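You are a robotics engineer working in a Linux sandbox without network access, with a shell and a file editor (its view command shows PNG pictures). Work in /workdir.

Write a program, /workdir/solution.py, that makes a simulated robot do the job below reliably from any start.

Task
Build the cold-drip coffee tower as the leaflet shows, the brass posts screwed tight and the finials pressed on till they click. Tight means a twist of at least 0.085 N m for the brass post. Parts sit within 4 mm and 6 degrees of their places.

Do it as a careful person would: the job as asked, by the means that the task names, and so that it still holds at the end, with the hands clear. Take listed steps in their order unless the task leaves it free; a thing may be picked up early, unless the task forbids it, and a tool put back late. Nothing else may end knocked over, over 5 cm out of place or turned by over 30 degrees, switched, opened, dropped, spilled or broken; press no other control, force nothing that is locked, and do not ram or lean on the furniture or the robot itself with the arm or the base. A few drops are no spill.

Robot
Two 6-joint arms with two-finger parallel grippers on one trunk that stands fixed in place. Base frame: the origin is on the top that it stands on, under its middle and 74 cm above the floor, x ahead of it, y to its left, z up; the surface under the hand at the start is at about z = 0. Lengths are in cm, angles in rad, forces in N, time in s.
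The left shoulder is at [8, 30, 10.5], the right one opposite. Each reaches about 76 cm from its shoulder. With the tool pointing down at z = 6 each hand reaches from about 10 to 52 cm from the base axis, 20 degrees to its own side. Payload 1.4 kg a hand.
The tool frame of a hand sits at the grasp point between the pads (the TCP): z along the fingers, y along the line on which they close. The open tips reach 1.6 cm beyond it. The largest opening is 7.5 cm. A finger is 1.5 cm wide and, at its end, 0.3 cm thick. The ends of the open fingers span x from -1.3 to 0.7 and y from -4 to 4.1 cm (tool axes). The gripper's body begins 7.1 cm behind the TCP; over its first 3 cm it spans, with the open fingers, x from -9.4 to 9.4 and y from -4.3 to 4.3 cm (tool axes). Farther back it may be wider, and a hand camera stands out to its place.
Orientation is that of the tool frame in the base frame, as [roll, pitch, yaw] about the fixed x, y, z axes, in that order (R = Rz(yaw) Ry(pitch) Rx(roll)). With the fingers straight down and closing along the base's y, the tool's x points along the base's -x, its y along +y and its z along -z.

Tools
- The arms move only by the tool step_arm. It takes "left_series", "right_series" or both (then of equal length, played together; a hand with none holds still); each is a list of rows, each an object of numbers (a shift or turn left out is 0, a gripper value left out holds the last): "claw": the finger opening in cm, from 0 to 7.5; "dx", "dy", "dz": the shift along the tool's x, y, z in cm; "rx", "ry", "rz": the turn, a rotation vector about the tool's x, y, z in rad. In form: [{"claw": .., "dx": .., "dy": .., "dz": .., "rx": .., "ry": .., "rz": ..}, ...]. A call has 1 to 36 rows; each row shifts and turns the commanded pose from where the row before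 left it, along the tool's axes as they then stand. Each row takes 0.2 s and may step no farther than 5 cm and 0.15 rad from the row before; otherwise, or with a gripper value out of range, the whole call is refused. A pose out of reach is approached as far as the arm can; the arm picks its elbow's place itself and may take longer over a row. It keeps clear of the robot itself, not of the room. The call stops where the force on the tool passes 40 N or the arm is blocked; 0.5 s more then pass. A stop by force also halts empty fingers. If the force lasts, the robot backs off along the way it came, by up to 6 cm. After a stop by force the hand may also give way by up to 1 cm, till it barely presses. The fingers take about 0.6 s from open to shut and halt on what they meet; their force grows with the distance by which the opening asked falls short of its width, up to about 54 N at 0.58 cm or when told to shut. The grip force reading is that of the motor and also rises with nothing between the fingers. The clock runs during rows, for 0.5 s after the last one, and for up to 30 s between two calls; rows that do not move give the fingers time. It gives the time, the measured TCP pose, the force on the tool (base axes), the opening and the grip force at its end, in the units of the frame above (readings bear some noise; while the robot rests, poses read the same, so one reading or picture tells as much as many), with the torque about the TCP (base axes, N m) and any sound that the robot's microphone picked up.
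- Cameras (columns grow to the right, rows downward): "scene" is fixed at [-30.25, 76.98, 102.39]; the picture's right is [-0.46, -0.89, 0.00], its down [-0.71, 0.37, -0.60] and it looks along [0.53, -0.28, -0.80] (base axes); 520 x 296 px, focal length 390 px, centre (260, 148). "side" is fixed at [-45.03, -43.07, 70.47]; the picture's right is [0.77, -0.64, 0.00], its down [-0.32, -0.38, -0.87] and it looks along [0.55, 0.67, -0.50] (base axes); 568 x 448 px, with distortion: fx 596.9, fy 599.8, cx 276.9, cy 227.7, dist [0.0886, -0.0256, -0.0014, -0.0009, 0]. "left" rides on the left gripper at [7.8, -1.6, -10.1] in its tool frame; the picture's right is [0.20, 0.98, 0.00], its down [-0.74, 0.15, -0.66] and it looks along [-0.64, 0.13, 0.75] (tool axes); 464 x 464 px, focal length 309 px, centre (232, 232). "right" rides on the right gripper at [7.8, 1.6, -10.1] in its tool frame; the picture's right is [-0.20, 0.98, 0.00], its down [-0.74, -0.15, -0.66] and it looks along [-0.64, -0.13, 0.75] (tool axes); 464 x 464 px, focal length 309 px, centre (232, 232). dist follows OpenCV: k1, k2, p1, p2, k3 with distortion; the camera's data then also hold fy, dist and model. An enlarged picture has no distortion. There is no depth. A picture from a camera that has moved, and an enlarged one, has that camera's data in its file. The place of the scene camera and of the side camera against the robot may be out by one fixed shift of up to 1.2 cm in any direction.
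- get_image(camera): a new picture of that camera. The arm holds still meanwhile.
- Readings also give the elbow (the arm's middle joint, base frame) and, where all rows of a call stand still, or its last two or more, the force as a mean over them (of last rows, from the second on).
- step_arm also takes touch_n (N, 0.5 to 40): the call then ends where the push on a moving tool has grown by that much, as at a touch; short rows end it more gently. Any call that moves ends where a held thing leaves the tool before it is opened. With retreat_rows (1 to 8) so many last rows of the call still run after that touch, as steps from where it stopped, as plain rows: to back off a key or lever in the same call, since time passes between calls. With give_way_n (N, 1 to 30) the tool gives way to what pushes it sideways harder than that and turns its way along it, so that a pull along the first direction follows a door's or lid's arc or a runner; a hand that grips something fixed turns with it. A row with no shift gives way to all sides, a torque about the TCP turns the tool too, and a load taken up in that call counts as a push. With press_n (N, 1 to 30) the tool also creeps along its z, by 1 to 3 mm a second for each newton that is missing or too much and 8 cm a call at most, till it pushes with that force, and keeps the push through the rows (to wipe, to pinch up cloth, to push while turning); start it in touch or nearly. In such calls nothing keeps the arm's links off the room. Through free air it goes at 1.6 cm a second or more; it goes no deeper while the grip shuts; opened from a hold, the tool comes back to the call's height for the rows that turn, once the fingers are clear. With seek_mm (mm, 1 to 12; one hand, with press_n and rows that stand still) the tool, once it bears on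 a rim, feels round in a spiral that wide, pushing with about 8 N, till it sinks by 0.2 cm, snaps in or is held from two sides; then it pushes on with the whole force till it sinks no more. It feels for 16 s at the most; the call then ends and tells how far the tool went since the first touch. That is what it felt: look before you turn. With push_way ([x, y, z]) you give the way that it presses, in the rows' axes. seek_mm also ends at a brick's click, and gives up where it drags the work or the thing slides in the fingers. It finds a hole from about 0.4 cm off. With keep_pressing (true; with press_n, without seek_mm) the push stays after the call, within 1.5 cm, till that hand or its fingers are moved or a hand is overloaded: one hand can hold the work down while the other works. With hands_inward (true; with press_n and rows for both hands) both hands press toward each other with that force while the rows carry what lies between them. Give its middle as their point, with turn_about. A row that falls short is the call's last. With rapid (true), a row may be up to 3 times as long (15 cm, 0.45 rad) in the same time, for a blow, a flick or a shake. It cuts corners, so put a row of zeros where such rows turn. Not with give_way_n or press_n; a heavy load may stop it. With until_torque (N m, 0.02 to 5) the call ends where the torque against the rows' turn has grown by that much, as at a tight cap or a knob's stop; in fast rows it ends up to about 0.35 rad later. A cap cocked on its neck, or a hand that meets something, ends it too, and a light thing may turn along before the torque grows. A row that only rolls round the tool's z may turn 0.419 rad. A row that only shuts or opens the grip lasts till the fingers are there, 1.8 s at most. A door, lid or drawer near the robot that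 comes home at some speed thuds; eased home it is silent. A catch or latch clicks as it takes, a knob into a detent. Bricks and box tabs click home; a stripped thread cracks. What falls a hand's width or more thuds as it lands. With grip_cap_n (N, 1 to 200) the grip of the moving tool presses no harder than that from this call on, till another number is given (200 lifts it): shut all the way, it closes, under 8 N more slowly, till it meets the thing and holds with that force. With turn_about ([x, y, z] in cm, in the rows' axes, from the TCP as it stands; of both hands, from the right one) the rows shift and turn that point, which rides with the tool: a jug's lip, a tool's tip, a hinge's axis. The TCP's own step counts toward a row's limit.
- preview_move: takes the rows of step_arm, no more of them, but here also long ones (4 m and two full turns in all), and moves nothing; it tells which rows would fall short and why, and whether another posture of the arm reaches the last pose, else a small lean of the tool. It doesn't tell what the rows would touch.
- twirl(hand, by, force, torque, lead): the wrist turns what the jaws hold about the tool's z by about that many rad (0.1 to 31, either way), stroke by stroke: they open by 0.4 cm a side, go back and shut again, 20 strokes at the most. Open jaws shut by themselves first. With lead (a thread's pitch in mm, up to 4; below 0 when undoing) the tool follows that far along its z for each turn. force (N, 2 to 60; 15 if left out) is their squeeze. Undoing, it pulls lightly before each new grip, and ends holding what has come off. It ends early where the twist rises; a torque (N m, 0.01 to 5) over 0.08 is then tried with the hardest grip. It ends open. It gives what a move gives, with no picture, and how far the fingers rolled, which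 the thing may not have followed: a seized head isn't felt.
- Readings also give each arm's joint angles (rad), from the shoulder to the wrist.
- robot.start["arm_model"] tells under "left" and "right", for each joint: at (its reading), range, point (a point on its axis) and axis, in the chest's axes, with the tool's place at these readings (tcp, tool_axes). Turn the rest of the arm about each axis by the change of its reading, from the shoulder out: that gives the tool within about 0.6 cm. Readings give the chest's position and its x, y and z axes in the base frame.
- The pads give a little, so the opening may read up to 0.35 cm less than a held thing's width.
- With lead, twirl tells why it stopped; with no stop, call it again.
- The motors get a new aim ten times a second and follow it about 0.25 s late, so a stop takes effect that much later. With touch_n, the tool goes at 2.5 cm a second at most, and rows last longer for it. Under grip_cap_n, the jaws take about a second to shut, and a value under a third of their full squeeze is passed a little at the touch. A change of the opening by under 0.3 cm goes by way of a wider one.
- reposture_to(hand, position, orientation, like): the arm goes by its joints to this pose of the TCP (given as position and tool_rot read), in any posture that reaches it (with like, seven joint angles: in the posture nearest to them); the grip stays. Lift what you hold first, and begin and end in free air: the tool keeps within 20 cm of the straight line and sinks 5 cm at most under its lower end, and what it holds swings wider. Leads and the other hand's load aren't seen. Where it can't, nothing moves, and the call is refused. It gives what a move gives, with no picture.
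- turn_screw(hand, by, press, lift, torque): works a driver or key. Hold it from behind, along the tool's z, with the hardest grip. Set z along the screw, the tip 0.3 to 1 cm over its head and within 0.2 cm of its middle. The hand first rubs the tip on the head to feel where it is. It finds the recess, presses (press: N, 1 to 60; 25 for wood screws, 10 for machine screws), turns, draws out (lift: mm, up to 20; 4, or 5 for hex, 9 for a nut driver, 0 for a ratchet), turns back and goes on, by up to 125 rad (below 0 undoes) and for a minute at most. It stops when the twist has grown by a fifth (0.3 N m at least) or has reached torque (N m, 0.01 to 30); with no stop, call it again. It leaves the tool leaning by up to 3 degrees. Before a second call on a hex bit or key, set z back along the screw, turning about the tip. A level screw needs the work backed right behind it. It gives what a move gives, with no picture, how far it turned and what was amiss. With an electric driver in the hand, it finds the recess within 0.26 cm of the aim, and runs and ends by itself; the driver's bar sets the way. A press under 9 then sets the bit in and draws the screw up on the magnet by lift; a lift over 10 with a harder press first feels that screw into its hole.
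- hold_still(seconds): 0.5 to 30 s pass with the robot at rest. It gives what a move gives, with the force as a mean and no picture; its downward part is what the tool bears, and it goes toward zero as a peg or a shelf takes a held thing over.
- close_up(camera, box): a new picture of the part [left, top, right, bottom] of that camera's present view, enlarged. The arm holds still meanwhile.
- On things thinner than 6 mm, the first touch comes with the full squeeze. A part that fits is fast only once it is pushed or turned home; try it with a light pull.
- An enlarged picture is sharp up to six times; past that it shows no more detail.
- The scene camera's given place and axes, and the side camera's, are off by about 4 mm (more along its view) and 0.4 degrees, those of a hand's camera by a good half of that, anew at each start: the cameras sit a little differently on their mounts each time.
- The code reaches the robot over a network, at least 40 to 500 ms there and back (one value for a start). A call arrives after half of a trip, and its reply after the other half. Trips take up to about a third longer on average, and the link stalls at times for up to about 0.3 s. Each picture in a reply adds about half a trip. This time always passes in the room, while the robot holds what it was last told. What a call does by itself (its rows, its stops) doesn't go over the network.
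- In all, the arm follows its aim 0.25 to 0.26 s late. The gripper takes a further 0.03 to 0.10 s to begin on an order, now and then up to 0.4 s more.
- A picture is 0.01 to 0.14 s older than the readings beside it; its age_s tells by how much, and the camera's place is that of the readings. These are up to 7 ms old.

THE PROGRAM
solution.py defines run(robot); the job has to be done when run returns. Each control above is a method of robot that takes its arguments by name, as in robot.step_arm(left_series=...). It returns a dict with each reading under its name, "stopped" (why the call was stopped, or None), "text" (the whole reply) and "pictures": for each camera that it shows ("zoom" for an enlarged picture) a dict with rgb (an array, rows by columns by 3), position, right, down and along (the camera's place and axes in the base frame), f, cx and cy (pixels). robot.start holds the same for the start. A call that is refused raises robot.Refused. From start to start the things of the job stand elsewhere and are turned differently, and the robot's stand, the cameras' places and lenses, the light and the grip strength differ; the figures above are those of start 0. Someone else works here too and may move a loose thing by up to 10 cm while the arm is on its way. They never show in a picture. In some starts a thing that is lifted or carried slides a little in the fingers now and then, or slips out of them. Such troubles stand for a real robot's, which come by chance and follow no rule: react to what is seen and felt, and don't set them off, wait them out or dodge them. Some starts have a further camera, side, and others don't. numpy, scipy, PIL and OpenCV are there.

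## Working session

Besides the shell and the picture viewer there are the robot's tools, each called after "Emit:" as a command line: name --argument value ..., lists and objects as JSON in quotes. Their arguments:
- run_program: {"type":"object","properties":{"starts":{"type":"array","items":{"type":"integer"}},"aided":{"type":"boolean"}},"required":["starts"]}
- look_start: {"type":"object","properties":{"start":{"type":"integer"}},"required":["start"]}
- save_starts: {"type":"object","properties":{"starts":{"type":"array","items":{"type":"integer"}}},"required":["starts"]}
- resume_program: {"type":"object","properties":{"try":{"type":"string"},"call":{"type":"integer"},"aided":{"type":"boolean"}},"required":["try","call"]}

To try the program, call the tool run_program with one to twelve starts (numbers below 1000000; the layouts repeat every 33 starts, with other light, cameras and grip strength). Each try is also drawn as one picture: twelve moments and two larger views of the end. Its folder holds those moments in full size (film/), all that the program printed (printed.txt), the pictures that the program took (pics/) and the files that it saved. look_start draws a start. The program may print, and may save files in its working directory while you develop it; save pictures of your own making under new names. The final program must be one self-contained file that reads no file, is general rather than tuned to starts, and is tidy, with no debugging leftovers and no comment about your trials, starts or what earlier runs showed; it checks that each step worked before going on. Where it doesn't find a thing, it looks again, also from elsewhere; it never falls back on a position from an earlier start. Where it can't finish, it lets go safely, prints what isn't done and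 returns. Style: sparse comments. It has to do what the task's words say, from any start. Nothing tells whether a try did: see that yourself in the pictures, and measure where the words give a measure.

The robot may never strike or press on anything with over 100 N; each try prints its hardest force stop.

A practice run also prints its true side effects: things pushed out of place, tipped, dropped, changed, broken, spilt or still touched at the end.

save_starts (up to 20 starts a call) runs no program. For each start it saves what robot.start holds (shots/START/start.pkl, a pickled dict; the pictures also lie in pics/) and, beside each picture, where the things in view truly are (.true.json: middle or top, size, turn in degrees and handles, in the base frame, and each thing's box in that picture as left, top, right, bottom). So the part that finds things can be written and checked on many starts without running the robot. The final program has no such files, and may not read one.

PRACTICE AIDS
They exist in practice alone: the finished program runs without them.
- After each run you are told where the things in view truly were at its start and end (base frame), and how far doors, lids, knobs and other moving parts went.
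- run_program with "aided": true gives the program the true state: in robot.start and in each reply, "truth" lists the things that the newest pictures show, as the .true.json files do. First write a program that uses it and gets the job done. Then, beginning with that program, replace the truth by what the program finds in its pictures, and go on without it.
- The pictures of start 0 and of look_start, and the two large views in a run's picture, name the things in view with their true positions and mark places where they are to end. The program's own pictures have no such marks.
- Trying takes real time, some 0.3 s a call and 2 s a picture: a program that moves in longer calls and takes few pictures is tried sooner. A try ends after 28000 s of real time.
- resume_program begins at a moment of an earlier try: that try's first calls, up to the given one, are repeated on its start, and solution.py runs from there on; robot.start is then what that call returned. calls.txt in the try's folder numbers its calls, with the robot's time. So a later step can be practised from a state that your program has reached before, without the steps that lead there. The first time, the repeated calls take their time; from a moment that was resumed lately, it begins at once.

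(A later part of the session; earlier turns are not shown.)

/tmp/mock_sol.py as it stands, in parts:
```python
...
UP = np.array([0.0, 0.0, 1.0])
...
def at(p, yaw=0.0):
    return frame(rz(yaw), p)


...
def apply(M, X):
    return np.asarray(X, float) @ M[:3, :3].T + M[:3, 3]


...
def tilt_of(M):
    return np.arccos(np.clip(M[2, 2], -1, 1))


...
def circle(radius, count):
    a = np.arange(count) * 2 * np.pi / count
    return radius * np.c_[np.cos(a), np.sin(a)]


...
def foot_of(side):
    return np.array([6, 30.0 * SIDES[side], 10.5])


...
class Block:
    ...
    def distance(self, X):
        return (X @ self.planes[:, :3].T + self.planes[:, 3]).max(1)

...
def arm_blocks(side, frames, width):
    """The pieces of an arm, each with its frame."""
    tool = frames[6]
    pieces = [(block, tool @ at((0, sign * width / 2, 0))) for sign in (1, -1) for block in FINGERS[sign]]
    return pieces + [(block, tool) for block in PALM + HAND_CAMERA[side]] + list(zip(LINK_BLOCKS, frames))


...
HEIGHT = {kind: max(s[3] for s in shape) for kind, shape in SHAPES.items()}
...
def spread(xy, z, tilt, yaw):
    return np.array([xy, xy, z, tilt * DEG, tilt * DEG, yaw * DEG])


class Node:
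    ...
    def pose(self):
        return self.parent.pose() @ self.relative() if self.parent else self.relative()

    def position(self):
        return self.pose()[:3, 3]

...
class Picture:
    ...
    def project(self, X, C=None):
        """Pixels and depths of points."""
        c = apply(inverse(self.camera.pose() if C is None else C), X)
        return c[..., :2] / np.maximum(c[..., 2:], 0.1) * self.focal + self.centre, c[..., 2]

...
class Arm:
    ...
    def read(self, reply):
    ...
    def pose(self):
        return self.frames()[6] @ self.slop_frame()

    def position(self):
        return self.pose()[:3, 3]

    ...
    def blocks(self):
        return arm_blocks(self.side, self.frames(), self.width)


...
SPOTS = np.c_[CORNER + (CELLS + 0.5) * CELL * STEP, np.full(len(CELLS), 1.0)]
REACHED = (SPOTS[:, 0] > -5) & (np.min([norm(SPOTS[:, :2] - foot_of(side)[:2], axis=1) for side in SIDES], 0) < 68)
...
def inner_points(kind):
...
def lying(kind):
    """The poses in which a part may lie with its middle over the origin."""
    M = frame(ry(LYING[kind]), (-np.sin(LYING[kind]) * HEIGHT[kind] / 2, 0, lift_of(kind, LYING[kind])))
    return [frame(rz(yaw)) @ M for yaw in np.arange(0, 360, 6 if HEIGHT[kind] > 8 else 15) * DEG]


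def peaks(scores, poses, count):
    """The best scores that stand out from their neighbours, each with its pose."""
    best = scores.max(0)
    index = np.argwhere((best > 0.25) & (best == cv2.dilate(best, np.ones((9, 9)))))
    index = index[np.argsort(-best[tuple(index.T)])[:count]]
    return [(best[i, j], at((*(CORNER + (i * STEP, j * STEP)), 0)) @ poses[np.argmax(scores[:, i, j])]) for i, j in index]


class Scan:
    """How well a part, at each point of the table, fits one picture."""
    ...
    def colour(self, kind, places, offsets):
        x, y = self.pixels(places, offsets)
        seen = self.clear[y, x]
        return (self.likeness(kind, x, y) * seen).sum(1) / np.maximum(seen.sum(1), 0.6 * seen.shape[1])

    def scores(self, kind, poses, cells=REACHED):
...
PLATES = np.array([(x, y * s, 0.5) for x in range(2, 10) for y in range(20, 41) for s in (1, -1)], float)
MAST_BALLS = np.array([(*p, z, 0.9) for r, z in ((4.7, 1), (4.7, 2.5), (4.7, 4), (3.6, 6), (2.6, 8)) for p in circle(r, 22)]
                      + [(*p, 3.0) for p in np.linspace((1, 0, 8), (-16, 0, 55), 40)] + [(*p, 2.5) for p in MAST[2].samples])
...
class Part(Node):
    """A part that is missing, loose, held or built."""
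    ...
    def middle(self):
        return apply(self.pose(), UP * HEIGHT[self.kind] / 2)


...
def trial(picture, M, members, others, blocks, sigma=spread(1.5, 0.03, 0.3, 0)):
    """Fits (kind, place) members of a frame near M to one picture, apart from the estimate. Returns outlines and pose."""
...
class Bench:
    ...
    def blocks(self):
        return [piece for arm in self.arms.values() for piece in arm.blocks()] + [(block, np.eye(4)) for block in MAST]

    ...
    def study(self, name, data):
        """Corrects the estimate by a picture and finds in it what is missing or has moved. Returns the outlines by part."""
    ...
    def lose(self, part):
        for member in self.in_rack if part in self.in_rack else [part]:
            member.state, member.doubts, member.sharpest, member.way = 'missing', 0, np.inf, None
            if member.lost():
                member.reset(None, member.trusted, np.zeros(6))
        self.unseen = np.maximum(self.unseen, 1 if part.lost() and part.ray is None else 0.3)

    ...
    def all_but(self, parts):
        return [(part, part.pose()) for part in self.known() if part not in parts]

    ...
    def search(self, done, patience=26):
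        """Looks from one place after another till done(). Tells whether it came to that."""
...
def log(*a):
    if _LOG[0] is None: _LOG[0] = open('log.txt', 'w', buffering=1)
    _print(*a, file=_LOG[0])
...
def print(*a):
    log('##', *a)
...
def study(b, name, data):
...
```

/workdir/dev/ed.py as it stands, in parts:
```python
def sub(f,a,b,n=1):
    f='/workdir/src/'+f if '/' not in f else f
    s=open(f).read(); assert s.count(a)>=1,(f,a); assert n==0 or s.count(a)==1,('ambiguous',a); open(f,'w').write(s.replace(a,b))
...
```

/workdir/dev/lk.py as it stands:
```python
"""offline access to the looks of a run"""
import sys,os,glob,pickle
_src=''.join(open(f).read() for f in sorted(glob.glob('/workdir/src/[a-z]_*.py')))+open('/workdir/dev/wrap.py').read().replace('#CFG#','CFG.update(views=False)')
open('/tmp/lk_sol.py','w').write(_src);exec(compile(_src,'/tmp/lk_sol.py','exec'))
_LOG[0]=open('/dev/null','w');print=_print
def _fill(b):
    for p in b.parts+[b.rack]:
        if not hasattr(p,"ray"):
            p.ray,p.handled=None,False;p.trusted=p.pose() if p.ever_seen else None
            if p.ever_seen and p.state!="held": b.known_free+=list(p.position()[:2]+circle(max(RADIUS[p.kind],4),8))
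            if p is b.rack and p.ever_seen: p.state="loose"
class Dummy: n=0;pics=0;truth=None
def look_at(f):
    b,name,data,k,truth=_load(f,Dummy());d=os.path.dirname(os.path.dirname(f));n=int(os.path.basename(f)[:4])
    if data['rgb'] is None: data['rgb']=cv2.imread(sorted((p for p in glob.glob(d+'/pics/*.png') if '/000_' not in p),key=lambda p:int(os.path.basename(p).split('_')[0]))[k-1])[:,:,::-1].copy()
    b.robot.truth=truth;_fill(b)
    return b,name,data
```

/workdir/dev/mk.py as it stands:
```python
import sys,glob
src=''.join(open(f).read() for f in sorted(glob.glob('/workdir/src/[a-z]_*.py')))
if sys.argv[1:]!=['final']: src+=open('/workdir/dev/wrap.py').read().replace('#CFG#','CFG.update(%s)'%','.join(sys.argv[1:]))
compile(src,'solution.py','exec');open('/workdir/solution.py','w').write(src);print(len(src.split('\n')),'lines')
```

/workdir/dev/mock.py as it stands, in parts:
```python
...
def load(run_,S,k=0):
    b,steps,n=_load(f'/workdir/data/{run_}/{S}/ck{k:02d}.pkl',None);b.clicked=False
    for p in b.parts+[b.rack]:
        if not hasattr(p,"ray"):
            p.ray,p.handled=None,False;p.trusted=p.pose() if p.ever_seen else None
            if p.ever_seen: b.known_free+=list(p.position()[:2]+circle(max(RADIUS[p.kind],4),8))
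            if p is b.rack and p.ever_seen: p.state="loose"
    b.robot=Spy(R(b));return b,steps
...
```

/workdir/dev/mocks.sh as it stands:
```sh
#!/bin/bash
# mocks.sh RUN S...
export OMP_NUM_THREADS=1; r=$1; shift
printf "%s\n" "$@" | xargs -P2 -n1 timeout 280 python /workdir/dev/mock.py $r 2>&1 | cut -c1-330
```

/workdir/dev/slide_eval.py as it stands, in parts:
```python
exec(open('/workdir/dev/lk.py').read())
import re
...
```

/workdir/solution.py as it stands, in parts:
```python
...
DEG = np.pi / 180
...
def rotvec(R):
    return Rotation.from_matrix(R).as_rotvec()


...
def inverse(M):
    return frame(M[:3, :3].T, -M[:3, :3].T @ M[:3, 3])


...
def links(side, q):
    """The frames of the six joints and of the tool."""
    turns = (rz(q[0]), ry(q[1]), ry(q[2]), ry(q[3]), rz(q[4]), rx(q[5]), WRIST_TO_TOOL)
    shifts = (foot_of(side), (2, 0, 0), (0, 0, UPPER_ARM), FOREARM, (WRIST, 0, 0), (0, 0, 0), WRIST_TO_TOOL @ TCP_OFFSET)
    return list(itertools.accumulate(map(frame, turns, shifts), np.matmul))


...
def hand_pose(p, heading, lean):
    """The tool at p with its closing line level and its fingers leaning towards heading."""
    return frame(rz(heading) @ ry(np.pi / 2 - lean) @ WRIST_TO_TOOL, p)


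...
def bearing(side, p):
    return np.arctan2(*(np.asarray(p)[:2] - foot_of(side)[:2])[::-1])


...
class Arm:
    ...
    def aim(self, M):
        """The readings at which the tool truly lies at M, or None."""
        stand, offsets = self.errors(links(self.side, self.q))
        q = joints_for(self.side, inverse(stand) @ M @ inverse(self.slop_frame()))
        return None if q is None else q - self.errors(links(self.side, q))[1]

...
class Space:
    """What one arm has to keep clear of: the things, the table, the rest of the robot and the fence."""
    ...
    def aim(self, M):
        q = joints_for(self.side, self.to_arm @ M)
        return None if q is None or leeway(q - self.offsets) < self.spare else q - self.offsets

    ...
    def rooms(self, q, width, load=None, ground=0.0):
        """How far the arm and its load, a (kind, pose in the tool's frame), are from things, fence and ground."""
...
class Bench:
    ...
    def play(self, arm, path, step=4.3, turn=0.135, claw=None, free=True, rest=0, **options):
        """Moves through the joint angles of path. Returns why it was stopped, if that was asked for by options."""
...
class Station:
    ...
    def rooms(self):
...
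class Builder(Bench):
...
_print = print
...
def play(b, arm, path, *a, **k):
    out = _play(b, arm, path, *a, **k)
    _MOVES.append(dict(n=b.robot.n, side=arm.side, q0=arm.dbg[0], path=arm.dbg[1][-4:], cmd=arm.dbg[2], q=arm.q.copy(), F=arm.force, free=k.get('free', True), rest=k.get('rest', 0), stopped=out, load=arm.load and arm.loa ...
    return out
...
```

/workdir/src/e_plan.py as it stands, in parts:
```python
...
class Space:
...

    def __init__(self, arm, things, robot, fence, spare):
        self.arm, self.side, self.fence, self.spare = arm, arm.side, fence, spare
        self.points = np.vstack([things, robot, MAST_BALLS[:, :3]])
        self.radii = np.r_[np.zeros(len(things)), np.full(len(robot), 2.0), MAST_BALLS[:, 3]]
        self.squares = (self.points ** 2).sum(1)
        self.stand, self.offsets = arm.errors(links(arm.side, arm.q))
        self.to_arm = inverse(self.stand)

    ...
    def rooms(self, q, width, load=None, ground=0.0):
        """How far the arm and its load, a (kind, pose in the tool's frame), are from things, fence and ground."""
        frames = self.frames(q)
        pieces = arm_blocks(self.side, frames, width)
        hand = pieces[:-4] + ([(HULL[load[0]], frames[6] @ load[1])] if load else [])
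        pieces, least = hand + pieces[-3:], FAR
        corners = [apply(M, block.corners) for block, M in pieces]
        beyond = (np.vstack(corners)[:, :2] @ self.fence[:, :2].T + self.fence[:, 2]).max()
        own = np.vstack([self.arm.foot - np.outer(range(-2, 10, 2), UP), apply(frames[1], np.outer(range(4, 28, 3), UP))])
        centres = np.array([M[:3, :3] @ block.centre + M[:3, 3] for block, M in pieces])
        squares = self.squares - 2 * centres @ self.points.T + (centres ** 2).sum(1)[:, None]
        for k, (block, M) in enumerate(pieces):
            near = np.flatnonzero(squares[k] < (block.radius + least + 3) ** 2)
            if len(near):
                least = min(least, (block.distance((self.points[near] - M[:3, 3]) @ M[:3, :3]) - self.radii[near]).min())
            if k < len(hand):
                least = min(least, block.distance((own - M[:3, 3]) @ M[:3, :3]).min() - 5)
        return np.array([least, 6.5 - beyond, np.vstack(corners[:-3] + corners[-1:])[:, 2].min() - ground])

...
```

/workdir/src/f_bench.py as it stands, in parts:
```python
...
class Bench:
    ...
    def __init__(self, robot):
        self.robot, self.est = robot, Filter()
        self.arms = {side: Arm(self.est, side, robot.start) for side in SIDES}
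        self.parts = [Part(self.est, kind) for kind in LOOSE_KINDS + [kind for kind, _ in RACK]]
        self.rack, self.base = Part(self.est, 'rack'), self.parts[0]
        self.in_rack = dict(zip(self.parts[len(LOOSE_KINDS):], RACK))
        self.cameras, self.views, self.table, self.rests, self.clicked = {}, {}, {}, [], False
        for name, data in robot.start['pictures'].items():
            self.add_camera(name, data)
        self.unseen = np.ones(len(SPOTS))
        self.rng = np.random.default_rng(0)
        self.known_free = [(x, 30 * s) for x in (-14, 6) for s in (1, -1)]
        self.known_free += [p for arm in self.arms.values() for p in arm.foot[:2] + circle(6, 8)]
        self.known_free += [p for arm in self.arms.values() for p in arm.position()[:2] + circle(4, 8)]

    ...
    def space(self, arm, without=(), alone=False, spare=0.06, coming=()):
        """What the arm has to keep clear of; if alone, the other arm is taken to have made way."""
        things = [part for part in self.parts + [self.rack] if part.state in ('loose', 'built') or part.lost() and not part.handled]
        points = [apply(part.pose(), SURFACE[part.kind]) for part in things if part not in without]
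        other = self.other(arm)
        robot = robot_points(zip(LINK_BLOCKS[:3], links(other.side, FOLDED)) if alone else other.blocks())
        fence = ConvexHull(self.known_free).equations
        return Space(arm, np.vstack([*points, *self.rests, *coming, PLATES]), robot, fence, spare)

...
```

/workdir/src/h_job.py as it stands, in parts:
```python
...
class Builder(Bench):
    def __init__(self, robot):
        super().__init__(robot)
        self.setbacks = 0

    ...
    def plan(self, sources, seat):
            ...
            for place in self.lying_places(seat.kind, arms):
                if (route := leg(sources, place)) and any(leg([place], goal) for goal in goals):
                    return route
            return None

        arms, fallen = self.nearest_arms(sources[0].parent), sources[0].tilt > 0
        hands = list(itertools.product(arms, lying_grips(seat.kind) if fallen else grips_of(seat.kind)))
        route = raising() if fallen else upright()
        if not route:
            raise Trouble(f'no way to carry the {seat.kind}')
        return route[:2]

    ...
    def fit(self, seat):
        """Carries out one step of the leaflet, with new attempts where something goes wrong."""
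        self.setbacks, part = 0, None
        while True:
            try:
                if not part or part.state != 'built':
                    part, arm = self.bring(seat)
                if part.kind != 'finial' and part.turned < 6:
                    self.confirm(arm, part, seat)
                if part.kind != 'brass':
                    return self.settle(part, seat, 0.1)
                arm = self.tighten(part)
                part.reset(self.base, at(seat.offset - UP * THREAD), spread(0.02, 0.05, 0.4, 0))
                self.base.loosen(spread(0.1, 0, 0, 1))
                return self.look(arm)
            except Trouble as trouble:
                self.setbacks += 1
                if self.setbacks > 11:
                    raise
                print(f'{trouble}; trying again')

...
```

```bash
cd /workdir && cat > dev/exp7.py <<'E'

def run(robot):
    b = Builder(robot); rng = np.random.default_rng(1); out = []
    for arm in b.arms.values():
        b.play(arm, [arm.q - (0, 0.22, 0, 0, 0, 0)], claw=3.5)
    n = 0
    while n < 900:
        arm = b.arms['left' if n % 2 else 'right']
        if not hasattr(arm, 'sp'):
            arm.sp = Space(arm, np.array([[100., 0, 0]]), np.array([[100., 0, 0]]), np.array([[1., 0, -200]]), 0.03)
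            arm.sp.stand, arm.sp.offsets, arm.sp.to_arm = np.eye(4), np.zeros(6), np.eye(4)
        sp = arm.sp
        near_mast = n % 3 == 0
        a, r = rng.uniform(-2.0, 2.0), rng.uniform(8, 22)
        p = (0 if near_mast else arm.foot * [1, 1, 0]) + np.array([r * np.cos(a), r * np.sin(a), rng.uniform(2, 12)])
        M = hand_pose(p, bearing(arm.side, p) + rng.uniform(-2, 2), rng.uniform(-25, 40) * DEG)
        q = sp.aim(M)
        if q is None: continue
        room = sp.rooms(q, 3.5)
        if not -3 < room[0] < 2.5 or room[2] < 0: continue
        # a way in from a roomy posture with the same swing and roll
        via = q.copy(); via[1:4] = (0.0, 0.1, 1.3)
        poses = [links(arm.side, arm.q + u * (via - arm.q))[6] for u in np.linspace(0, 1, 5)[1:]] + [links(arm.side, via + u * (q - via))[6] for u in np.linspace(0, 1, 4)[1:]]
        rows, A = [], arm.command
        for B in poses:
            D = inverse(A) @ B; A = B
            rows.append(dict(zip(('dx', 'dy', 'dz', 'rx', 'ry', 'rz'), map(float, np.r_[D[:3, 3], rotvec(D[:3, :3])]))))
        try: t = robot.preview_move(**{arm.side + '_series': rows})['text']
        except robot.Refused as e: t = 'REFUSED ' + str(e)
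        out.append((arm.side, q, room, t)); n += 1
    pickle.dump(out, open('prev.pkl', 'wb'))
    _print(out[0][3][:300])
E
python dev/mk.py && cat dev/exp7.py >> solution.py
```

```text
2413 lines
```

Emit:
run_program --starts '[16]' --aided true

```text
start 16: the program ran to its end; ended at 323 s after 902 calls; force stops 0; side effects: none; picture: runs/025_start16/film.png
truly, at the start (base frame, cm): tall glass beaker middle [35.2, -13.0, 3.7], turned -7.0 degrees; beaker collar middle [15.1, -8.9, 0.9], turned 150.0 degrees; narrow coffee glass middle [58.1, -19.3, 3.3], turned -88.0 degrees; stemmed steel filter middle [14.6, -33.2, 1.9], turned 39.0 degrees; steel drip spreader middle [53.6, -30.1, 0.9], turned 49.0 degrees; wide water glass middle [5.0, -15.5, 3.6], turned -41.0 degrees; wooden water lid middle [25.8, -7.5, 0.9], turned -130.0 degrees; brass drip valve middle [28.9, 37.8, 5.8], turned -94.0 degrees; round deck middle [43.7, 26.0, 1.9], turned -90.0 degrees; round deck middle [43.7, 43.0, 1.9], turned -90.0 degrees; black post middle [24.8, 20.6, 6.3], turned -94.0 degrees; black post middle [25.2, 26.0, 6.3], turned -94.0 degrees; black post middle [25.6, 31.5, 6.3], turned -94.0 degrees; brass post middle [30.4, 20.2, 6.7], turned -94.0 degrees; brass finial middle [43.1, -5.6, 1.1], turned -58.0 degrees; brass post middle [30.8, 25.6, 6.7], turned -94.0 degrees
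truly, at the end (base frame, cm): tall glass beaker middle [35.2, -13.0, 3.7], turned -7.0 degrees; beaker collar middle [15.1, -8.9, 0.9], turned 150.0 degrees; narrow coffee glass middle [58.1, -19.3, 3.3], turned -88.0 degrees; stemmed steel filter middle [14.6, -33.2, 1.9], turned 39.0 degrees; steel drip spreader middle [53.6, -30.1, 0.9], turned 49.0 degrees; wide water glass middle [5.0, -15.5, 3.6], turned -41.0 degrees; wooden water lid middle [25.8, -7.5, 0.9], turned -130.0 degrees; brass drip valve middle [28.9, 37.8, 5.8], turned -94.0 degrees; round deck middle [43.7, 26.0, 1.9], turned -90.0 degrees; round deck middle [43.7, 43.0, 1.9], turned -90.0 degrees; black post middle [24.8, 20.6, 6.3], turned -94.0 degrees; black post middle [25.2, 26.0, 6.3], turned -94.0 degrees; black post middle [25.6, 31.5, 6.3], turned -94.0 degrees; brass post middle [30.4, 20.2, 6.7], turned -94.0 degrees; brass finial middle [43.1, -5.6, 1.1], turned -58.0 degrees; brass post middle [30.8, 25.6, 6.7], turned -94.0 degrees
every row is in reach
```

```bash
cd /workdir && export OMP_NUM_THREADS=1 && cp runs/025_start16/prev.pkl data/prev.pkl && cat > /tmp/t3.py <<'E'
exec(open('/workdir/dev/lk.py').read())
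import re,collections
D=pickle.load(open('/workdir/data/prev.pkl','rb'))
c=collections.Counter(re.sub(r'[\d.]+','N',t)[:150] for *_,t in D)
for k,v in c.most_common(8): print(v,k)
print([t for *_,t in D if 'body' in t][0])
def parts(side,q):
    fr=links(side,q);pieces=arm_blocks(side,fr,3.5);hand=pieces[:-4]
    foot=foot_of(side)-np.outer(range(-2,10,2),UP);up=apply(fr[1],np.outer(range(4,28,3),UP))
    def d(X,r,ps): return min((bl.distance((X-M[:3,3])@M[:3,:3])-r).min() for bl,M in ps)
    return d(foot,5,hand),d(up,5,hand),d(MAST_BALLS[:,:3],MAST_BALLS[:,3],hand+pieces[-3:]),d(PLATES,0,hand)
R=np.array([(*parts(s,q),'body' in t,'every row is in' in t) for s,q,_,t in D])
for k,n in enumerate(('foot','upper','mast')):
    print(n)
    o=[j for j in range(3) if j!=k]
    for lo in np.arange(-3,2.5,0.5):
        m=(R[:,k]>=lo)&(R[:,k]<lo+0.5)&(R[:,o].min(1)>R[:,k]+1)
        print('  %.1f n%d body %d ok %d'%(lo,m.sum(),R[m,4].sum(),R[m,5].sum()))
E
python /tmp/t3.py
```

```text
456 every row is in reach
104 left hand would fall short: row N (row N: the arm would meet the robot's body; short by N cm and N rad; no clear posture reaches the last pose from he
95 right hand would fall short: row N (row N: the arm would meet the robot's body; short by N cm and N rad; no clear posture reaches the last pose from h
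62 right hand would fall short: row N, N, N, N (row N: the arm would meet the robot's body; short by N cm and N rad; another posture of the arm reaches t
62 left hand would fall short: row N, N, N, N (row N: the arm would meet the robot's body; short by N cm and N rad; another posture of the arm reaches th
27 left hand would fall short: row N, N, N, N (row N: the arm would meet the robot's body; short by N cm and N rad; no clear posture reaches the last pos
15 right hand would fall short: row N, N, N, N (row N: the arm would meet the robot's body; short by N cm and N rad; no clear posture reaches the last po
12 right hand would fall short: row N, N, N (row N: the arm would meet the robot's body; short by N cm and N rad; another posture of the arm reaches the 
left hand would fall short: row 7 (row 7: the arm would meet the robot's body; short by 0.6 cm and 0.0 rad; no clear posture reaches the last pose from here; it does with the tool turned by [-0.052, 0.262, 0.035] rad about the base axes)
foot
  -3.0 n2 body 2 ok 0
  -2.5 n2 body 2 ok 0
  -2.0 n2 body 2 ok 0
  -1.5 n7 body 7 ok 0
  -1.0 n3 body 1 ok 2
  -0.5 n3 body 1 ok 2
  0.0 n4 body 0 ok 4
  0.5 n3 body 1 ok 2
  1.0 n1 body 0 ok 1
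  1.5 n0 body 0 ok 0
  2.0 n0 body 0 ok 0
upper
  -3.0 n8 body 6 ok 2
  -2.5 n15 body 6 ok 9
  -2.0 n15 body 3 ok 12
  -1.5 n8 body 2 ok 6
  -1.0 n14 body 2 ok 12
  -0.5 n14 body 3 ok 11
  0.0 n12 body 0 ok 12
  0.5 n15 body 4 ok 11
  1.0 n8 body 2 ok 6
  1.5 n15 body 1 ok 14
  2.0 n16 body 0 ok 16
mast
  -3.0 n18 body 18 ok 0
  -2.5 n22 body 22 ok 0
  -2.0 n19 body 17 ok 2
  -1.5 n29 body 22 ok 7
  -1.0 n23 body 16 ok 7
  -0.5 n41 body 23 ok 18
  0.0 n33 body 15 ok 18
  0.5 n30 body 13 ok 17
  1.0 n30 body 14 ok 16
  1.5 n25 body 10 ok 15
  2.0 n19 body 3 ok 16
```

```bash
cd /workdir && export OMP_NUM_THREADS=1 && cat > /tmp/t3.py <<'E'
exec(open('/workdir/dev/lk.py').read())
import re,collections
D=pickle.load(open('/workdir/data/prev.pkl','rb'))
names=['fin']*4+['palm','motor','cam','camrod','L1','L2','L3']
def parts(side,q):
    fr=links(side,q);pieces=arm_blocks(side,fr,3.5);hand=pieces[:-4]
    foot=foot_of(side)-np.outer(range(-2,10,2),UP);up=apply(fr[1],np.outer(range(4,28,3),UP))
    def d(X,r,ps): 
        v=[(bl.distance((X-M[:3,3])@M[:3,:3])-r).min() for bl,M in ps];return min(v),names[int(np.argmin(v))]
    return d(foot,5,hand),d(up,5,hand),d(MAST_BALLS[:,:3],MAST_BALLS[:,3],hand+pieces[-3:])
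rows=[]
for s,q,_,t in D:
    m=re.search(r'fall short: row ([\d, ]+) \(row \d+: (.*?); short by ([\d.]+)',t)
    if m and ('body' not in m[2] or int(m[1].split(',')[0])<7): continue
    via=q.copy();via[1:4]=(0,0.1,1.3)
    P=parts(s,q);k=int(np.argmin([p[0] for p in P]))
    if min(min(p[0] for p in parts(s,via+u*(q-via))) for u in (0.33,0.66,0.83))<P[k][0]-0.1: continue
    rows.append((('foot','upper','mast')[k],P[k][1],P[k][0],bool(m),float(m[3]) if m else 0,links(s,q)[6][:3,3]))
g=collections.defaultdict(list)
for r in rows: g[r[:2]].append(r)
for k,v in sorted(g.items()):
    ok=sorted(round(r[2],1) for r in v if not r[3]);bad=sorted(round(r[2],1) for r in v if r[3])
    print(k,'ok',len(ok),[float(x) for x in ok[:5]],'bad',len(bad),[float(x) for x in bad[-7:]])
E
python /tmp/t3.py
```

```text
('foot', 'cam') ok 26 [-1.2, -1.2, -1.2, -0.8, -0.8] bad 37 [-0.9, -0.9, -0.6, -0.3, -0.3, -0.3, -0.1]
('foot', 'camrod') ok 2 [1.3, 1.4] bad 3 [-1.2, -0.6, 0.7]
('foot', 'fin') ok 19 [-1.5, -0.9, -0.7, -0.6, -0.1] bad 47 [-0.5, -0.5, -0.5, -0.4, -0.4, 0.1, 1.0]
('foot', 'palm') ok 40 [-1.4, -1.3, -1.1, -1.1, -1.0] bad 34 [-0.6, -0.3, -0.0, 0.6, 0.7, 1.2, 1.4]
('mast', 'L2') ok 0 [] bad 1 [-0.9]
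('mast', 'L3') ok 2 [-1.3, 1.3] bad 0 []
('mast', 'cam') ok 14 [-1.8, -1.2, -1.0, -0.7, -0.3] bad 3 [-2.5, -1.8, -0.9]
('mast', 'fin') ok 12 [-1.6, -0.8, -0.6, 0.0, 0.1] bad 0 []
('mast', 'palm') ok 34 [-1.4, -0.8, -0.5, -0.4, -0.4] bad 3 [-2.2, -2.0, -1.4]
('upper', 'cam') ok 148 [-3.0, -2.7, -2.5, -2.4, -2.4] bad 35 [-0.7, -0.5, -0.3, -0.3, -0.1, 0.8, 1.6]
('upper', 'camrod') ok 9 [0.2, 0.6, 0.7, 0.7, 1.5] bad 0 []
('upper', 'fin') ok 55 [-0.5, -0.1, -0.1, -0.0, 0.1] bad 23 [0.7, 0.8, 0.9, 0.9, 1.1, 1.2, 1.8]
('upper', 'palm') ok 30 [-1.1, -0.6, -0.2, -0.1, -0.1] bad 6 [-1.6, -1.6, -1.4, -0.9, -0.6, 1.8]
```

```bash
cd /workdir && cat > /tmp/e3.py <<'E'
exec(open('/workdir/dev/ed.py').read())
sub('e_plan.py','''    def __init__(self, arm, things, robot, fence, spare):
        self.arm, self.side, self.fence, self.spare = arm, arm.side, fence, spare
''','''    def __init__(self, arm, things, robot, fence, spare, daring):
        self.arm, self.side, self.spare = arm, arm.side, spare
        self.fence, self.girth = fence - (0, 0, daring), 5 - 0.25 * daring
''')
sub('e_plan.py','''@ M[:3, :3]).min() - 5)''','''@ M[:3, :3]).min() - self.girth)''')
sub('f_bench.py','robot, fence, spare)','robot, fence, spare, self.daring)')
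sub('f_bench.py','''        self.unseen = np.ones(len(SPOTS))
        self.rng = np.random.default_rng(0)
''','''        self.unseen, self.rng = np.ones(len(SPOTS)), np.random.default_rng(0)
        self.daring = 0  # how much of the safety margins is given up because no way was found
''')
sub('h_job.py','''        if not route:
            raise Trouble''','''        if not route:
            self.daring = min(self.daring + 1, 4)
            raise Trouble''')
sub('h_job.py','self.setbacks, part = 0, None','self.setbacks, self.daring, part = 0, 0, None')
sub('/workdir/dev/mock.py',';b.clicked=False',';b.clicked=False;b.daring=0')
sub('/workdir/dev/lk.py','def _fill(b):\n','def _fill(b):\n    b.daring=getattr(b,"daring",0)\n')
E
python /tmp/e3.py && python dev/mk.py && dev/mocks.sh 023 16 17 18 19 20 21 22 23 24; grep "< plan \[St(. filter" /tmp/mock16/log.txt /tmp/mock13/log.txt
```

```text
2415 lines
17 left [] calls 524 t 792.6 cpu 48 takes 20 []
16 left [] calls 570 t 855.4 cpu 64 takes 21 ['## no way to carry the filter; trying again']
18 left [] calls 526 t 795.6 cpu 43 takes 20 []
19 left [] calls 529 t 808.1 cpu 38 takes 20 []
20 left [] calls 523 t 787.3 cpu 31 takes 20 []
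21 left ['filter'] calls 281 t 495.5 cpu 23 takes 8 ["TypeError: 'NoneType' object is not subscriptable"]
23 left [] calls 523 t 783.3 cpu 33 takes 20 []
22 left [] calls 525 t 787.7 cpu 35 takes 20 []
24 left [] calls 510 t 773.6 cpu 28 takes 19 []
/tmp/mock16/log.txt: < plan [St(r filter h-54 lean4 cost7.5 at [ 14.37 -33.46   0.01]) .. St(r filter h66 lean4 cost0.5 at [16.4  2.4  0. ])]  cpu2.5
/tmp/mock16/log.txt: < plan [St(l filter h-60 lean28 cost0.4 at [16.4  2.4  0. ]) .. St(l filter h-12 lean28 cost2.8 at [36.44  6.97 12.84])]  cpu1.4
/tmp/mock13/log.txt: < plan [St(l filter h30 lean10 cost0.1 at [17.53 29.07  0.  ]) .. St(l filter h-78 lean10 cost0.6 at [11.6 -7.2  0. ])]  cpu1.9
/tmp/mock13/log.txt: < plan [St(l filter h-84 lean28 cost0.6 at [11.6 -7.2  0. ]) .. St(l filter h6 lean28 cost2.4 at [36.72 36.88 12.82])]  cpu0.8
```

```bash
cd /workdir && export OMP_NUM_THREADS=1 && cat > dev/lie_eval.py <<'E'
exec(open('/workdir/dev/lk.py').read())
import re,json
for S in sys.argv[1:]:
    d=f'/workdir/data/024/{S}';L=open(d+'/log.txt').read()
    for m in re.finditer(r'DROP (\w+) (\d+) \[(.*?)\] (.*)',L):
        kind,n,p0,c=m[1],int(m[2]),np.array([float(x) for x in m[3].split()]),json.loads(m[4])
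        fs=[f for f in sorted(glob.glob(d+'/looks/*.pkl')) if int(f[-8:-4])<=n][-3:]
        out=[]
        for f in fs:
            b,name,data=look_at(f)
            p=Part(b.est,kind);p.handled=True;p.trusted=at(p0*[1,1,0]);b.parts.append(p);b.lose(p)
            t0=time.process_time();lines=b.study(name,data);t0=time.process_time()-t0
            if p.state=='missing': out.append('-- (%.0fs)'%t0)
            else: out.append('%s%s t%.0f (%.0fs)'%('' if p.kind==kind else p.kind,(p.middle()-(c['centre'] if c else 0)).round(1),tilt_of(p.pose())/DEG,t0))
        print(S,kind,c and (c['centre'],c['tilt']),' | '.join(out),flush=True)
E
(python dev/lie_eval.py 25 26 27 28 > /tmp/o1 2>&1 & python dev/lie_eval.py 29 30 31 32 > /tmp/o2 2>&1; wait); cat /tmp/o1 /tmp/o2 | sed 's/  */ /g'
```

```text
25 brass ([26.7, -1.2, 5.9], 0) [-0.1 -0.5 -0.1] t0 (0s) | [-0.1 -0.4 -0.1] t0 (0s) | [ 0.1 -0.2 -0.2] t1 (0s)
25 finial None [ 5.6 49.7 0.9] t0 (0s) | [ 5.3 49.9 0.7] t0 (0s) | [ 5.5 49.9 0.8] t0 (0s)
25 collar ([5.7, 49.2, 0.9], 0) [-0.3 0.3 -0.3] t0 (0s) | [-0.2 0.3 -0.2] t0 (0s) | -- (0s)
25 beaker ([15.5, -17.4, 2.8], 90) [-0.4 -0.8 -0. ] t89 (1s) | -- (1s) | [-0.3 -0.9 -0.3] t88 (1s)
26 valve ([13.9, 13.3, 0.8], 93) -- (1s) | [ 0. 0.1 -0. ] t92 (2s) | [0.2 0.1 0. ] t97 (2s)
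26 finial ([26.5, -44.8, 1.1], 0) [-0.1 -0.2 -0.1] t0 (0s) | [-0.1 -0.5 -0.5] t0 (0s) | [-0.2 -0.5 -0.3] t0 (0s)
26 spreader ([27.3, -22.8, 0.9], 0) [ 0. -0.1 -0.1] t0 (1s) | [ 0.1 -0.1 -0.3] t0 (1s) | [ 0.1 -0.1 -0.3] t0 (1s)
26 wide ([44.6, -24.8, 3.6], 0) [-0.1 -0.2 0.1] t0 (1s) | [ 0. -0.3 0.1] t0 (1s) | [-0. -0.3 0.1] t0 (1s)
26 black ([18.0, -1.9, 5.5], 0) [ 0.2 -0. -0.2] t0 (0s) | [ 0. 0. -0.] t0 (0s) | [0. 0.1 0. ] t0 (0s)
27 brass ([31.2, -44.1, 5.9], 0) [ 0.3 -0.1 -0.2] t0 (0s) | [ 0.2 -0.2 -0.1] t0 (0s) | [ 0.3 -0.1 -0.2] t0 (0s)
27 filter ([-27.4, 14.3, -72.1], 0) -- (0s) | -- (0s) | -- (1s)
27 valve ([24.4, 13.4, 0.8], 93) -- (1s) | -- (2s) | [-0.1 0.2 0.1] t93 (2s)
28 black ([31.9, 8.3, 5.5], 0) -- (2s) | [-0.1 -0. -0.1] t1 (0s) | [-0.1 -0. -0.2] t1 (0s)
28 lid ([22.4, -6.2, 0.9], 0) [-0.3 0.1 -0.2] t0 (0s) | [-0.4 0.1 -0.2] t0 (0s) | [-0.3 0.1 -0.2] t0 (0s)
28 narrow ([11.0, 40.9, 2.4], 90) -- (1s) | -- (1s) | -- (1s)
28 finial ([9.4, 54.5, 1.1], 0) [0.5 0.6 0.2] t0 (0s) | [ 0.4 0.7 -0. ] t0 (0s) | [ 0.4 0.7 -0.1] t0 (0s)
29 filter ([45.6, -49.5, 1.9], 0) [ 0.7 -0.4 -0.4] t0 (0s) | [ 0.8 -0.2 -0.6] t0 (0s) | [ 0.6 -0.3 -0.5] t0 (0s)
29 brass None [12.5 7.1 5.8] t0 (0s) | [12.5 7.1 5.8] t0 (0s) | [12.5 7.2 5.8] t0 (0s)
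29 finial None [ 35.8 -39.9 1. ] t0 (0s) | [ 35.9 -39.8 0.9] t0 (0s) | -- (0s)
29 collar ([35.7, -44.2, 0.9], 0) [ 0.5 -0.4 -0.4] t0 (0s) | [ 0.3 -0.2 -0.3] t1 (0s) | [ 0.4 -0.2 -0.3] t0 (0s)
29 beaker ([4.4, 16.4, 2.8], 90) -- (1s) | -- (1s) | [-0.5 0.7 -0.2] t88 (1s)
30 valve ([24.7, 57.6, 0.8], 93) [-1. -0.1 -0.3] t97 (3s) | -- (2s) | -- (2s)
30 finial ([16.9, -1.7, 1.1], 0) [ 0.3 -0.8 -0.4] t0 (0s) | [ 0.3 -0.5 -0.1] t0 (0s) | [ 0.3 -0.6 -0.2] t0 (0s)
30 spreader ([23.5, 15.3, 0.9], 0) [ 0.3 -0.2 -0.3] t0 (1s) | [ 0.2 -0.5 -0.3] t1 (1s) | [ 0.2 -0.6 -0.5] t1 (1s)
30 wide ([26.8, 3.6, 3.6], 0) [ 0.2 -0.3 0.1] t0 (0s) | [ 0.2 -0.3 0.1] t0 (1s) | [ 0.2 -0.2 0.1] t0 (0s)
30 black ([17.6, 8.4, 5.5], 0) [ 0.2 -0.4 -0.1] t0 (0s) | [ 0.3 -0.6 -0.2] t0 (0s) | [ 0.3 -0.4 -0.1] t0 (0s)
31 brass ([12.2, 7.6, 5.9], 0) [-0.3 -0. -0.2] t0 (0s) | [-0. -0.2 -0.2] t1 (0s) | [-0. -0. -0.] t0 (0s)
31 filter ([20.2, 6.7, 1.2], 113) [-0. -0.4 -0.6] t115 (2s) | -- (2s) | [ 0.2 -0.2 -0.4] t114 (2s)
31 deck ([41.3, -25.5, 0.5], 0) [ 0. -0.3 0. ] t0 (0s) | [ 0. -0.2 0. ] t0 (0s) | [ 0.2 -0.6 -0.2] t0 (0s)
31 valve ([12.2, 54.7, 0.8], 93) [-0.1 0.5 -0.2] t92 (1s) | [-0.2 0.6 -0.3] t92 (0s) | [-0.1 0.4 -0.2] t92 (1s)
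31 narrow ([32.6, -34.7, 3.3], 0) [-0.1 -0.3 0.2] t0 (0s) | [-0.1 -0.2 0. ] t1 (0s) | [-0. -0.2 0.1] t0 (0s)
32 finial None -- (1s) | [26.9 25.8 0.8] t90 (1s) | [43.6 47.4 0.8] t90 (1s)
32 black ([17.7, -2.2, 5.5], 0) [ 0.1 -0.1 -0.1] t0 (0s) | [ 0.2 -0.1 -0.1] t0 (0s) | [ 0.2 -0.1 -0.1] t1 (0s)
32 lid ([40.3, -34.9, 0.9], 0) [ 0.3 -0.4 -0.2] t0 (0s) | [ 0.3 -0.4 -0.2] t0 (0s) | [ 0.4 -0.2 -0.3] t0 (0s)
32 narrow ([30.6, -39.0, 3.3], 0) [ 0. -0.2 0. ] t0 (0s) | [ 0.1 -0.2 0.1] t0 (0s) | [ 0. -0.2 0.1] t0 (0s)
32 finial ([43.2, 47.3, 0.9], 90) [ 19.8 -23.7 0. ] t0 (0s) | [-11.8 -62.3 0.9] t0 (0s) | -- (0s)
```

```bash
cd /workdir && export OMP_NUM_THREADS=1 && cat > /tmp/t4.py <<'E'
exec(open('/workdir/dev/lk.py').read())
import re,json
ims=[]
for S,kk,idx in (('28','narrow',(0,1,2)),('27','valve',(0,1)),('29','beaker',(0,1)),('30','valve',(1,)),('31','filter',(1,)),('26','valve',(0,))):
    d=f'/workdir/data/024/{S}';L=open(d+'/log.txt').read()
    m=re.search(r'DROP (%s) (\d+) \[(.*?)\] (.*)'%kk,L);n=int(m[2]);c=json.loads(m[4])
    fs=[f for f in sorted(glob.glob(d+'/looks/*.pkl')) if int(f[-8:-4])<=n][-3:]
    for k in idx:
        b,name,data=look_at(fs[k]);pic=Picture(b.cameras[name],data)
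        im=np.ascontiguousarray(np.clip(255*(pic.rgb[:,:,::-1]/255)**0.7,0,255).astype(np.uint8));uv=pic.project(np.array([c['centre']]))[0][0]
        cv2.circle(im,tuple(int(x) for x in uv),60,(0,255,0),1);cv2.putText(im,f'{S} {kk} {k}',(5,20),0,0.7,(0,255,255),2);ims.append(cv2.resize(im,(300,300),interpolation=cv2.INTER_AREA))
cv2.imwrite('/tmp/a.png',np.vstack([np.hstack(ims[:5]),np.hstack(ims[5:])]))
E
python /tmp/t4.py
```

```text
(no output)
```

View /tmp/a.png

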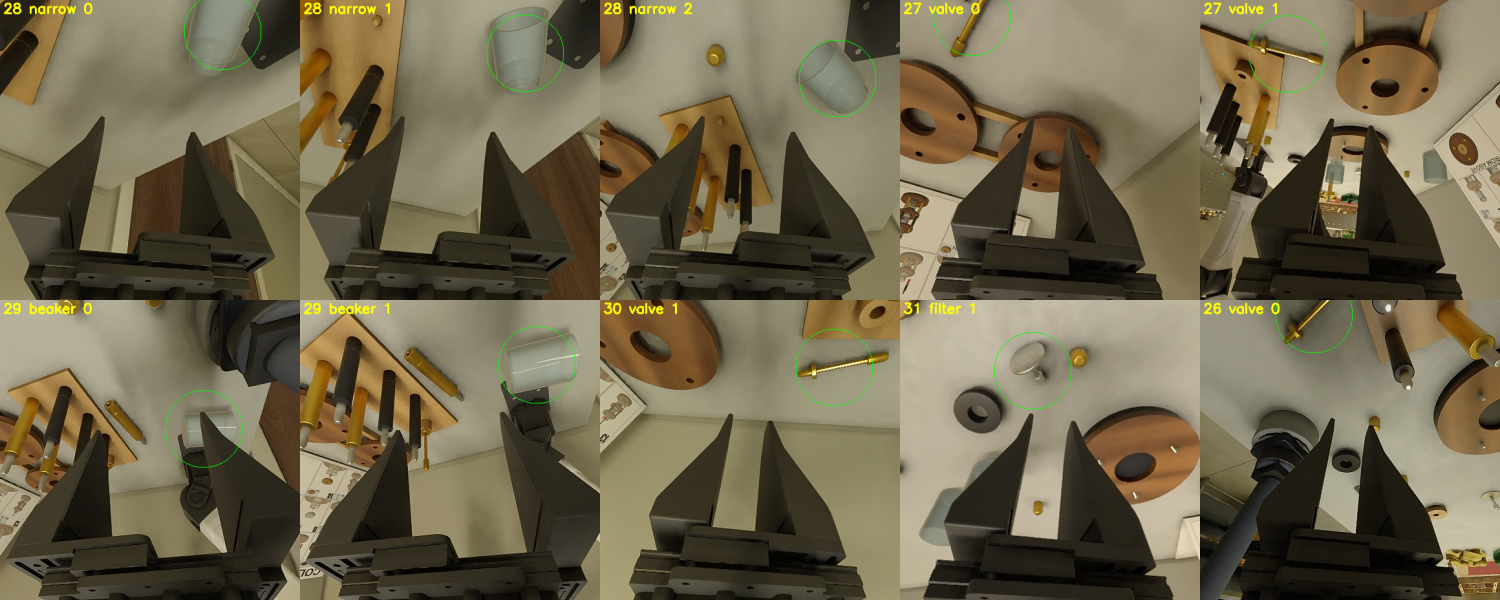

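```bash
cd /workdir && export OMP_NUM_THREADS=1 && cat > /tmp/t5.py <<'E'
exec(open('/workdir/dev/lk.py').read())
import re,json
for S,kk,idx in (('28','narrow',(1,2)),('27','valve',(1,)),('29','beaker',(1,2)),('30','valve',(0,1,2)),('31','filter',(0,1,2)),('25','beaker',(0,1,2))):
    d=f'/workdir/data/024/{S}';L=open(d+'/log.txt').read()
    m=re.search(r'DROP (%s) (\d+) \[(.*?)\] (.*)'%kk,L);n=int(m[2]);c=json.loads(m[4]);c0=np.array(c['centre'])
    fs=[f for f in sorted(glob.glob(d+'/looks/*.pkl')) if int(f[-8:-4])<=n][-3:]
    for k in idx:
        b,name,data=look_at(fs[k]);b.study(name,data);pic=Picture(b.cameras[name],data);blocks=b.blocks()
        scan=Scan(pic,blocks,b.table[name]);poses=lying(kk)
        cells=norm((SPOTS-c0)[:,:2],axis=1)<7
        sc=scan.scores(kk,poses,cells);pk=peaks(sc,poses,2)
        P=c0*[1,1,0]+np.c_[np.array(list(itertools.product(np.arange(-1,1.1,.2),repeat=2))),np.zeros(121)]
        col=max(scan.colour(kk,P,apply(M,inner_points(kk))).max() for M in poses)
        x,y=pic.project(c0[None])[0][0].astype(int)
        res=[]
        for s,M in pk:
            ls,N=trial(pic,M,[(kk,(0,0,0))],b.all_but([]),blocks,spread(1.5,0.4,3,6))
            res.append('s%.2f q%.2f v%.2f d%.1f'%(s,ls[0].quality,len(ls[0].uv)/ls[0].whole,norm(apply(N,UP*HEIGHT[kk]/2)-c0)) if ls else '-')
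        print(S,kk,k,'col %.2f'%col,'tint',scan.tints[min(max(y,0),463),min(x,463)],'max %.2f'%sc.max(),res,'reached',REACHED[cells].all(),'dist %.0f'%norm(pic.camera.position()-c0))
E
python /tmp/t5.py
```

```text
28 narrow 1 col 0.78 tint [-0.1   0.12 -0.12] max 0.31 ['s0.31 q0.52 v1.00 d0.7', 's0.25 q0.24 v0.60 d3.3'] reached True dist 23
28 narrow 2 col 0.82 tint [-0.11  0.1  -0.16] max 0.35 ['s0.35 q0.54 v1.00 d0.8'] reached True dist 24
27 valve 1 col 0.70 tint [-0.01 -0.09  0.29] max 0.40 ['s0.40 q0.82 v1.00 d0.2', 's0.32 q0.58 v0.92 d5.7'] reached True dist 30
29 beaker 1 col 0.86 tint [-0.1   0.05 -0.04] max 0.43 ['s0.43 q0.74 v1.00 d0.2'] reached True dist 30
29 beaker 2 col 0.95 tint [-0.11  0.03 -0.16] max 0.59 ['s0.59 q0.70 v1.00 d0.3', 's0.32 q0.34 v1.00 d4.2'] reached True dist 41
30 valve 0 col 0.75 tint [ 0.32 -1.32 -0.99] max 0.51 ['s0.51 q0.66 v0.69 d1.0'] reached True dist 28
30 valve 1 col 0.68 tint [ 0.1  -0.45 -0.1 ] max 0.39 ['s0.39 q0.62 v1.00 d0.7', 's0.34 q0.53 v0.68 d3.6'] reached True dist 27
30 valve 2 col 0.69 tint [ 0.13 -0.63 -0.27] max 0.38 ['s0.38 q0.71 v1.00 d0.6'] reached True dist 28
31 filter 0 col 0.87 tint [ 0.02 -0.09 -0.33] max 0.53 ['s0.53 q0.79 v1.00 d0.5', 's0.43 q0.49 v0.63 d6.4'] reached True dist 28
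31 filter 1 col 0.90 tint [ 0.   -0.09 -0.47] max 0.50 ['s0.50 q0.52 v1.00 d0.4', 's0.33 q0.24 v0.95 d5.4'] reached True dist 23
31 filter 2 col 0.90 tint [-0.03  0.03 -0.08] max 0.49 ['s0.49 q0.73 v1.00 d0.4', 's0.40 q0.35 v1.00 d2.9'] reached True dist 25
25 beaker 0 col 0.72 tint [-0.14  0.09 -0.33] max 0.46 ['s0.46 q0.72 v1.00 d0.9', 's0.33 q0.32 v1.00 d4.9'] reached True dist 36
25 beaker 1 col 0.76 tint [-0.11  0.12 -0.26] max 0.40 ['s0.40 q0.41 v1.00 d0.5'] reached True dist 33
25 beaker 2 col 0.75 tint [-0.12  0.11 -0.26] max 0.48 ['s0.48 q0.77 v1.00 d1.0', 's0.33 q0.36 v1.00 d3.2'] reached True dist 38
```

```bash
cd /workdir && export OMP_NUM_THREADS=1 && cat > /tmp/t6.py <<'E'
exec(open('/workdir/dev/lk.py').read())
import re,json
ims=[]
for S,kk,idx in (('28','narrow',(1,2)),('30','valve',(1,)),('31','filter',(1,)),('25','beaker',(1,))):
    d=f'/workdir/data/024/{S}';L=open(d+'/log.txt').read()
    m=re.search(r'DROP (%s) (\d+) \[(.*?)\] (.*)'%kk,L);n=int(m[2]);c=json.loads(m[4]);c0=np.array(c['centre'])
    fs=[f for f in sorted(glob.glob(d+'/looks/*.pkl')) if int(f[-8:-4])<=n][-3:]
    for k in idx:
        b,name,data=look_at(fs[k]);b.study(name,data);pic=Picture(b.cameras[name],data);blocks=b.blocks()
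        scan=Scan(pic,blocks,b.table[name]);poses=lying(kk)
        sc=scan.scores(kk,poses,norm((SPOTS-c0)[:,:2],axis=1)<7);s,M=peaks(sc,poses,2)[0]
        qs=[]
        for r in range(3):
            ls,M=trial(pic,M,[(kk,(0,0,0))],b.all_but([]),blocks,spread(1.5,0.4,3,6));qs.append(round(ls[0].quality,2))
        print(S,kk,qs,tilt_of(M)/DEG,M[2,3])
        l=ls[0];m=(l.uv.min(0)+l.uv.max(0))/2;h=np.ptp(l.uv,axis=0).max()*0.7;k=300/(2*h)
        A=np.array([[k,0,-(m[0]-h)*k+k/2-.5],[0,k,-(m[1]-h)*k+k/2-.5]])
        im=cv2.warpAffine(pic.rgb[:,:,::-1],A,(300,300),flags=cv2.INTER_CUBIC);im=np.clip(im*1.4,0,255).astype(np.uint8);im2=im.copy()
        for x,y in (l.uv-m+h)*k-.5: cv2.circle(im2,(int(x*16),int(y*16)),12,(0,0,255),-1,cv2.LINE_AA,4)
        ims.append(np.vstack([im,im2]))
cv2.imwrite('/tmp/a.png',np.hstack(ims))
E
python /tmp/t6.py
```

```text
28 narrow [np.float64(0.52), np.float64(0.55), np.float64(0.71)] 89.47090107730442 2.1370189811566687
28 narrow [np.float64(0.54), np.float64(0.67), np.float64(0.7)] 89.55629008992535 2.31723824984307
30 valve [np.float64(0.62), np.float64(0.62), np.float64(0.63)] 90.72213976997435 0.6820517807889575
31 filter [np.float64(0.52), np.float64(0.53), np.float64(0.53)] 110.48037876357517 1.4637542483540644
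25 beaker [np.float64(0.41), np.float64(0.42), np.float64(0.43)] 91.53527736926435 3.040157953754241
```

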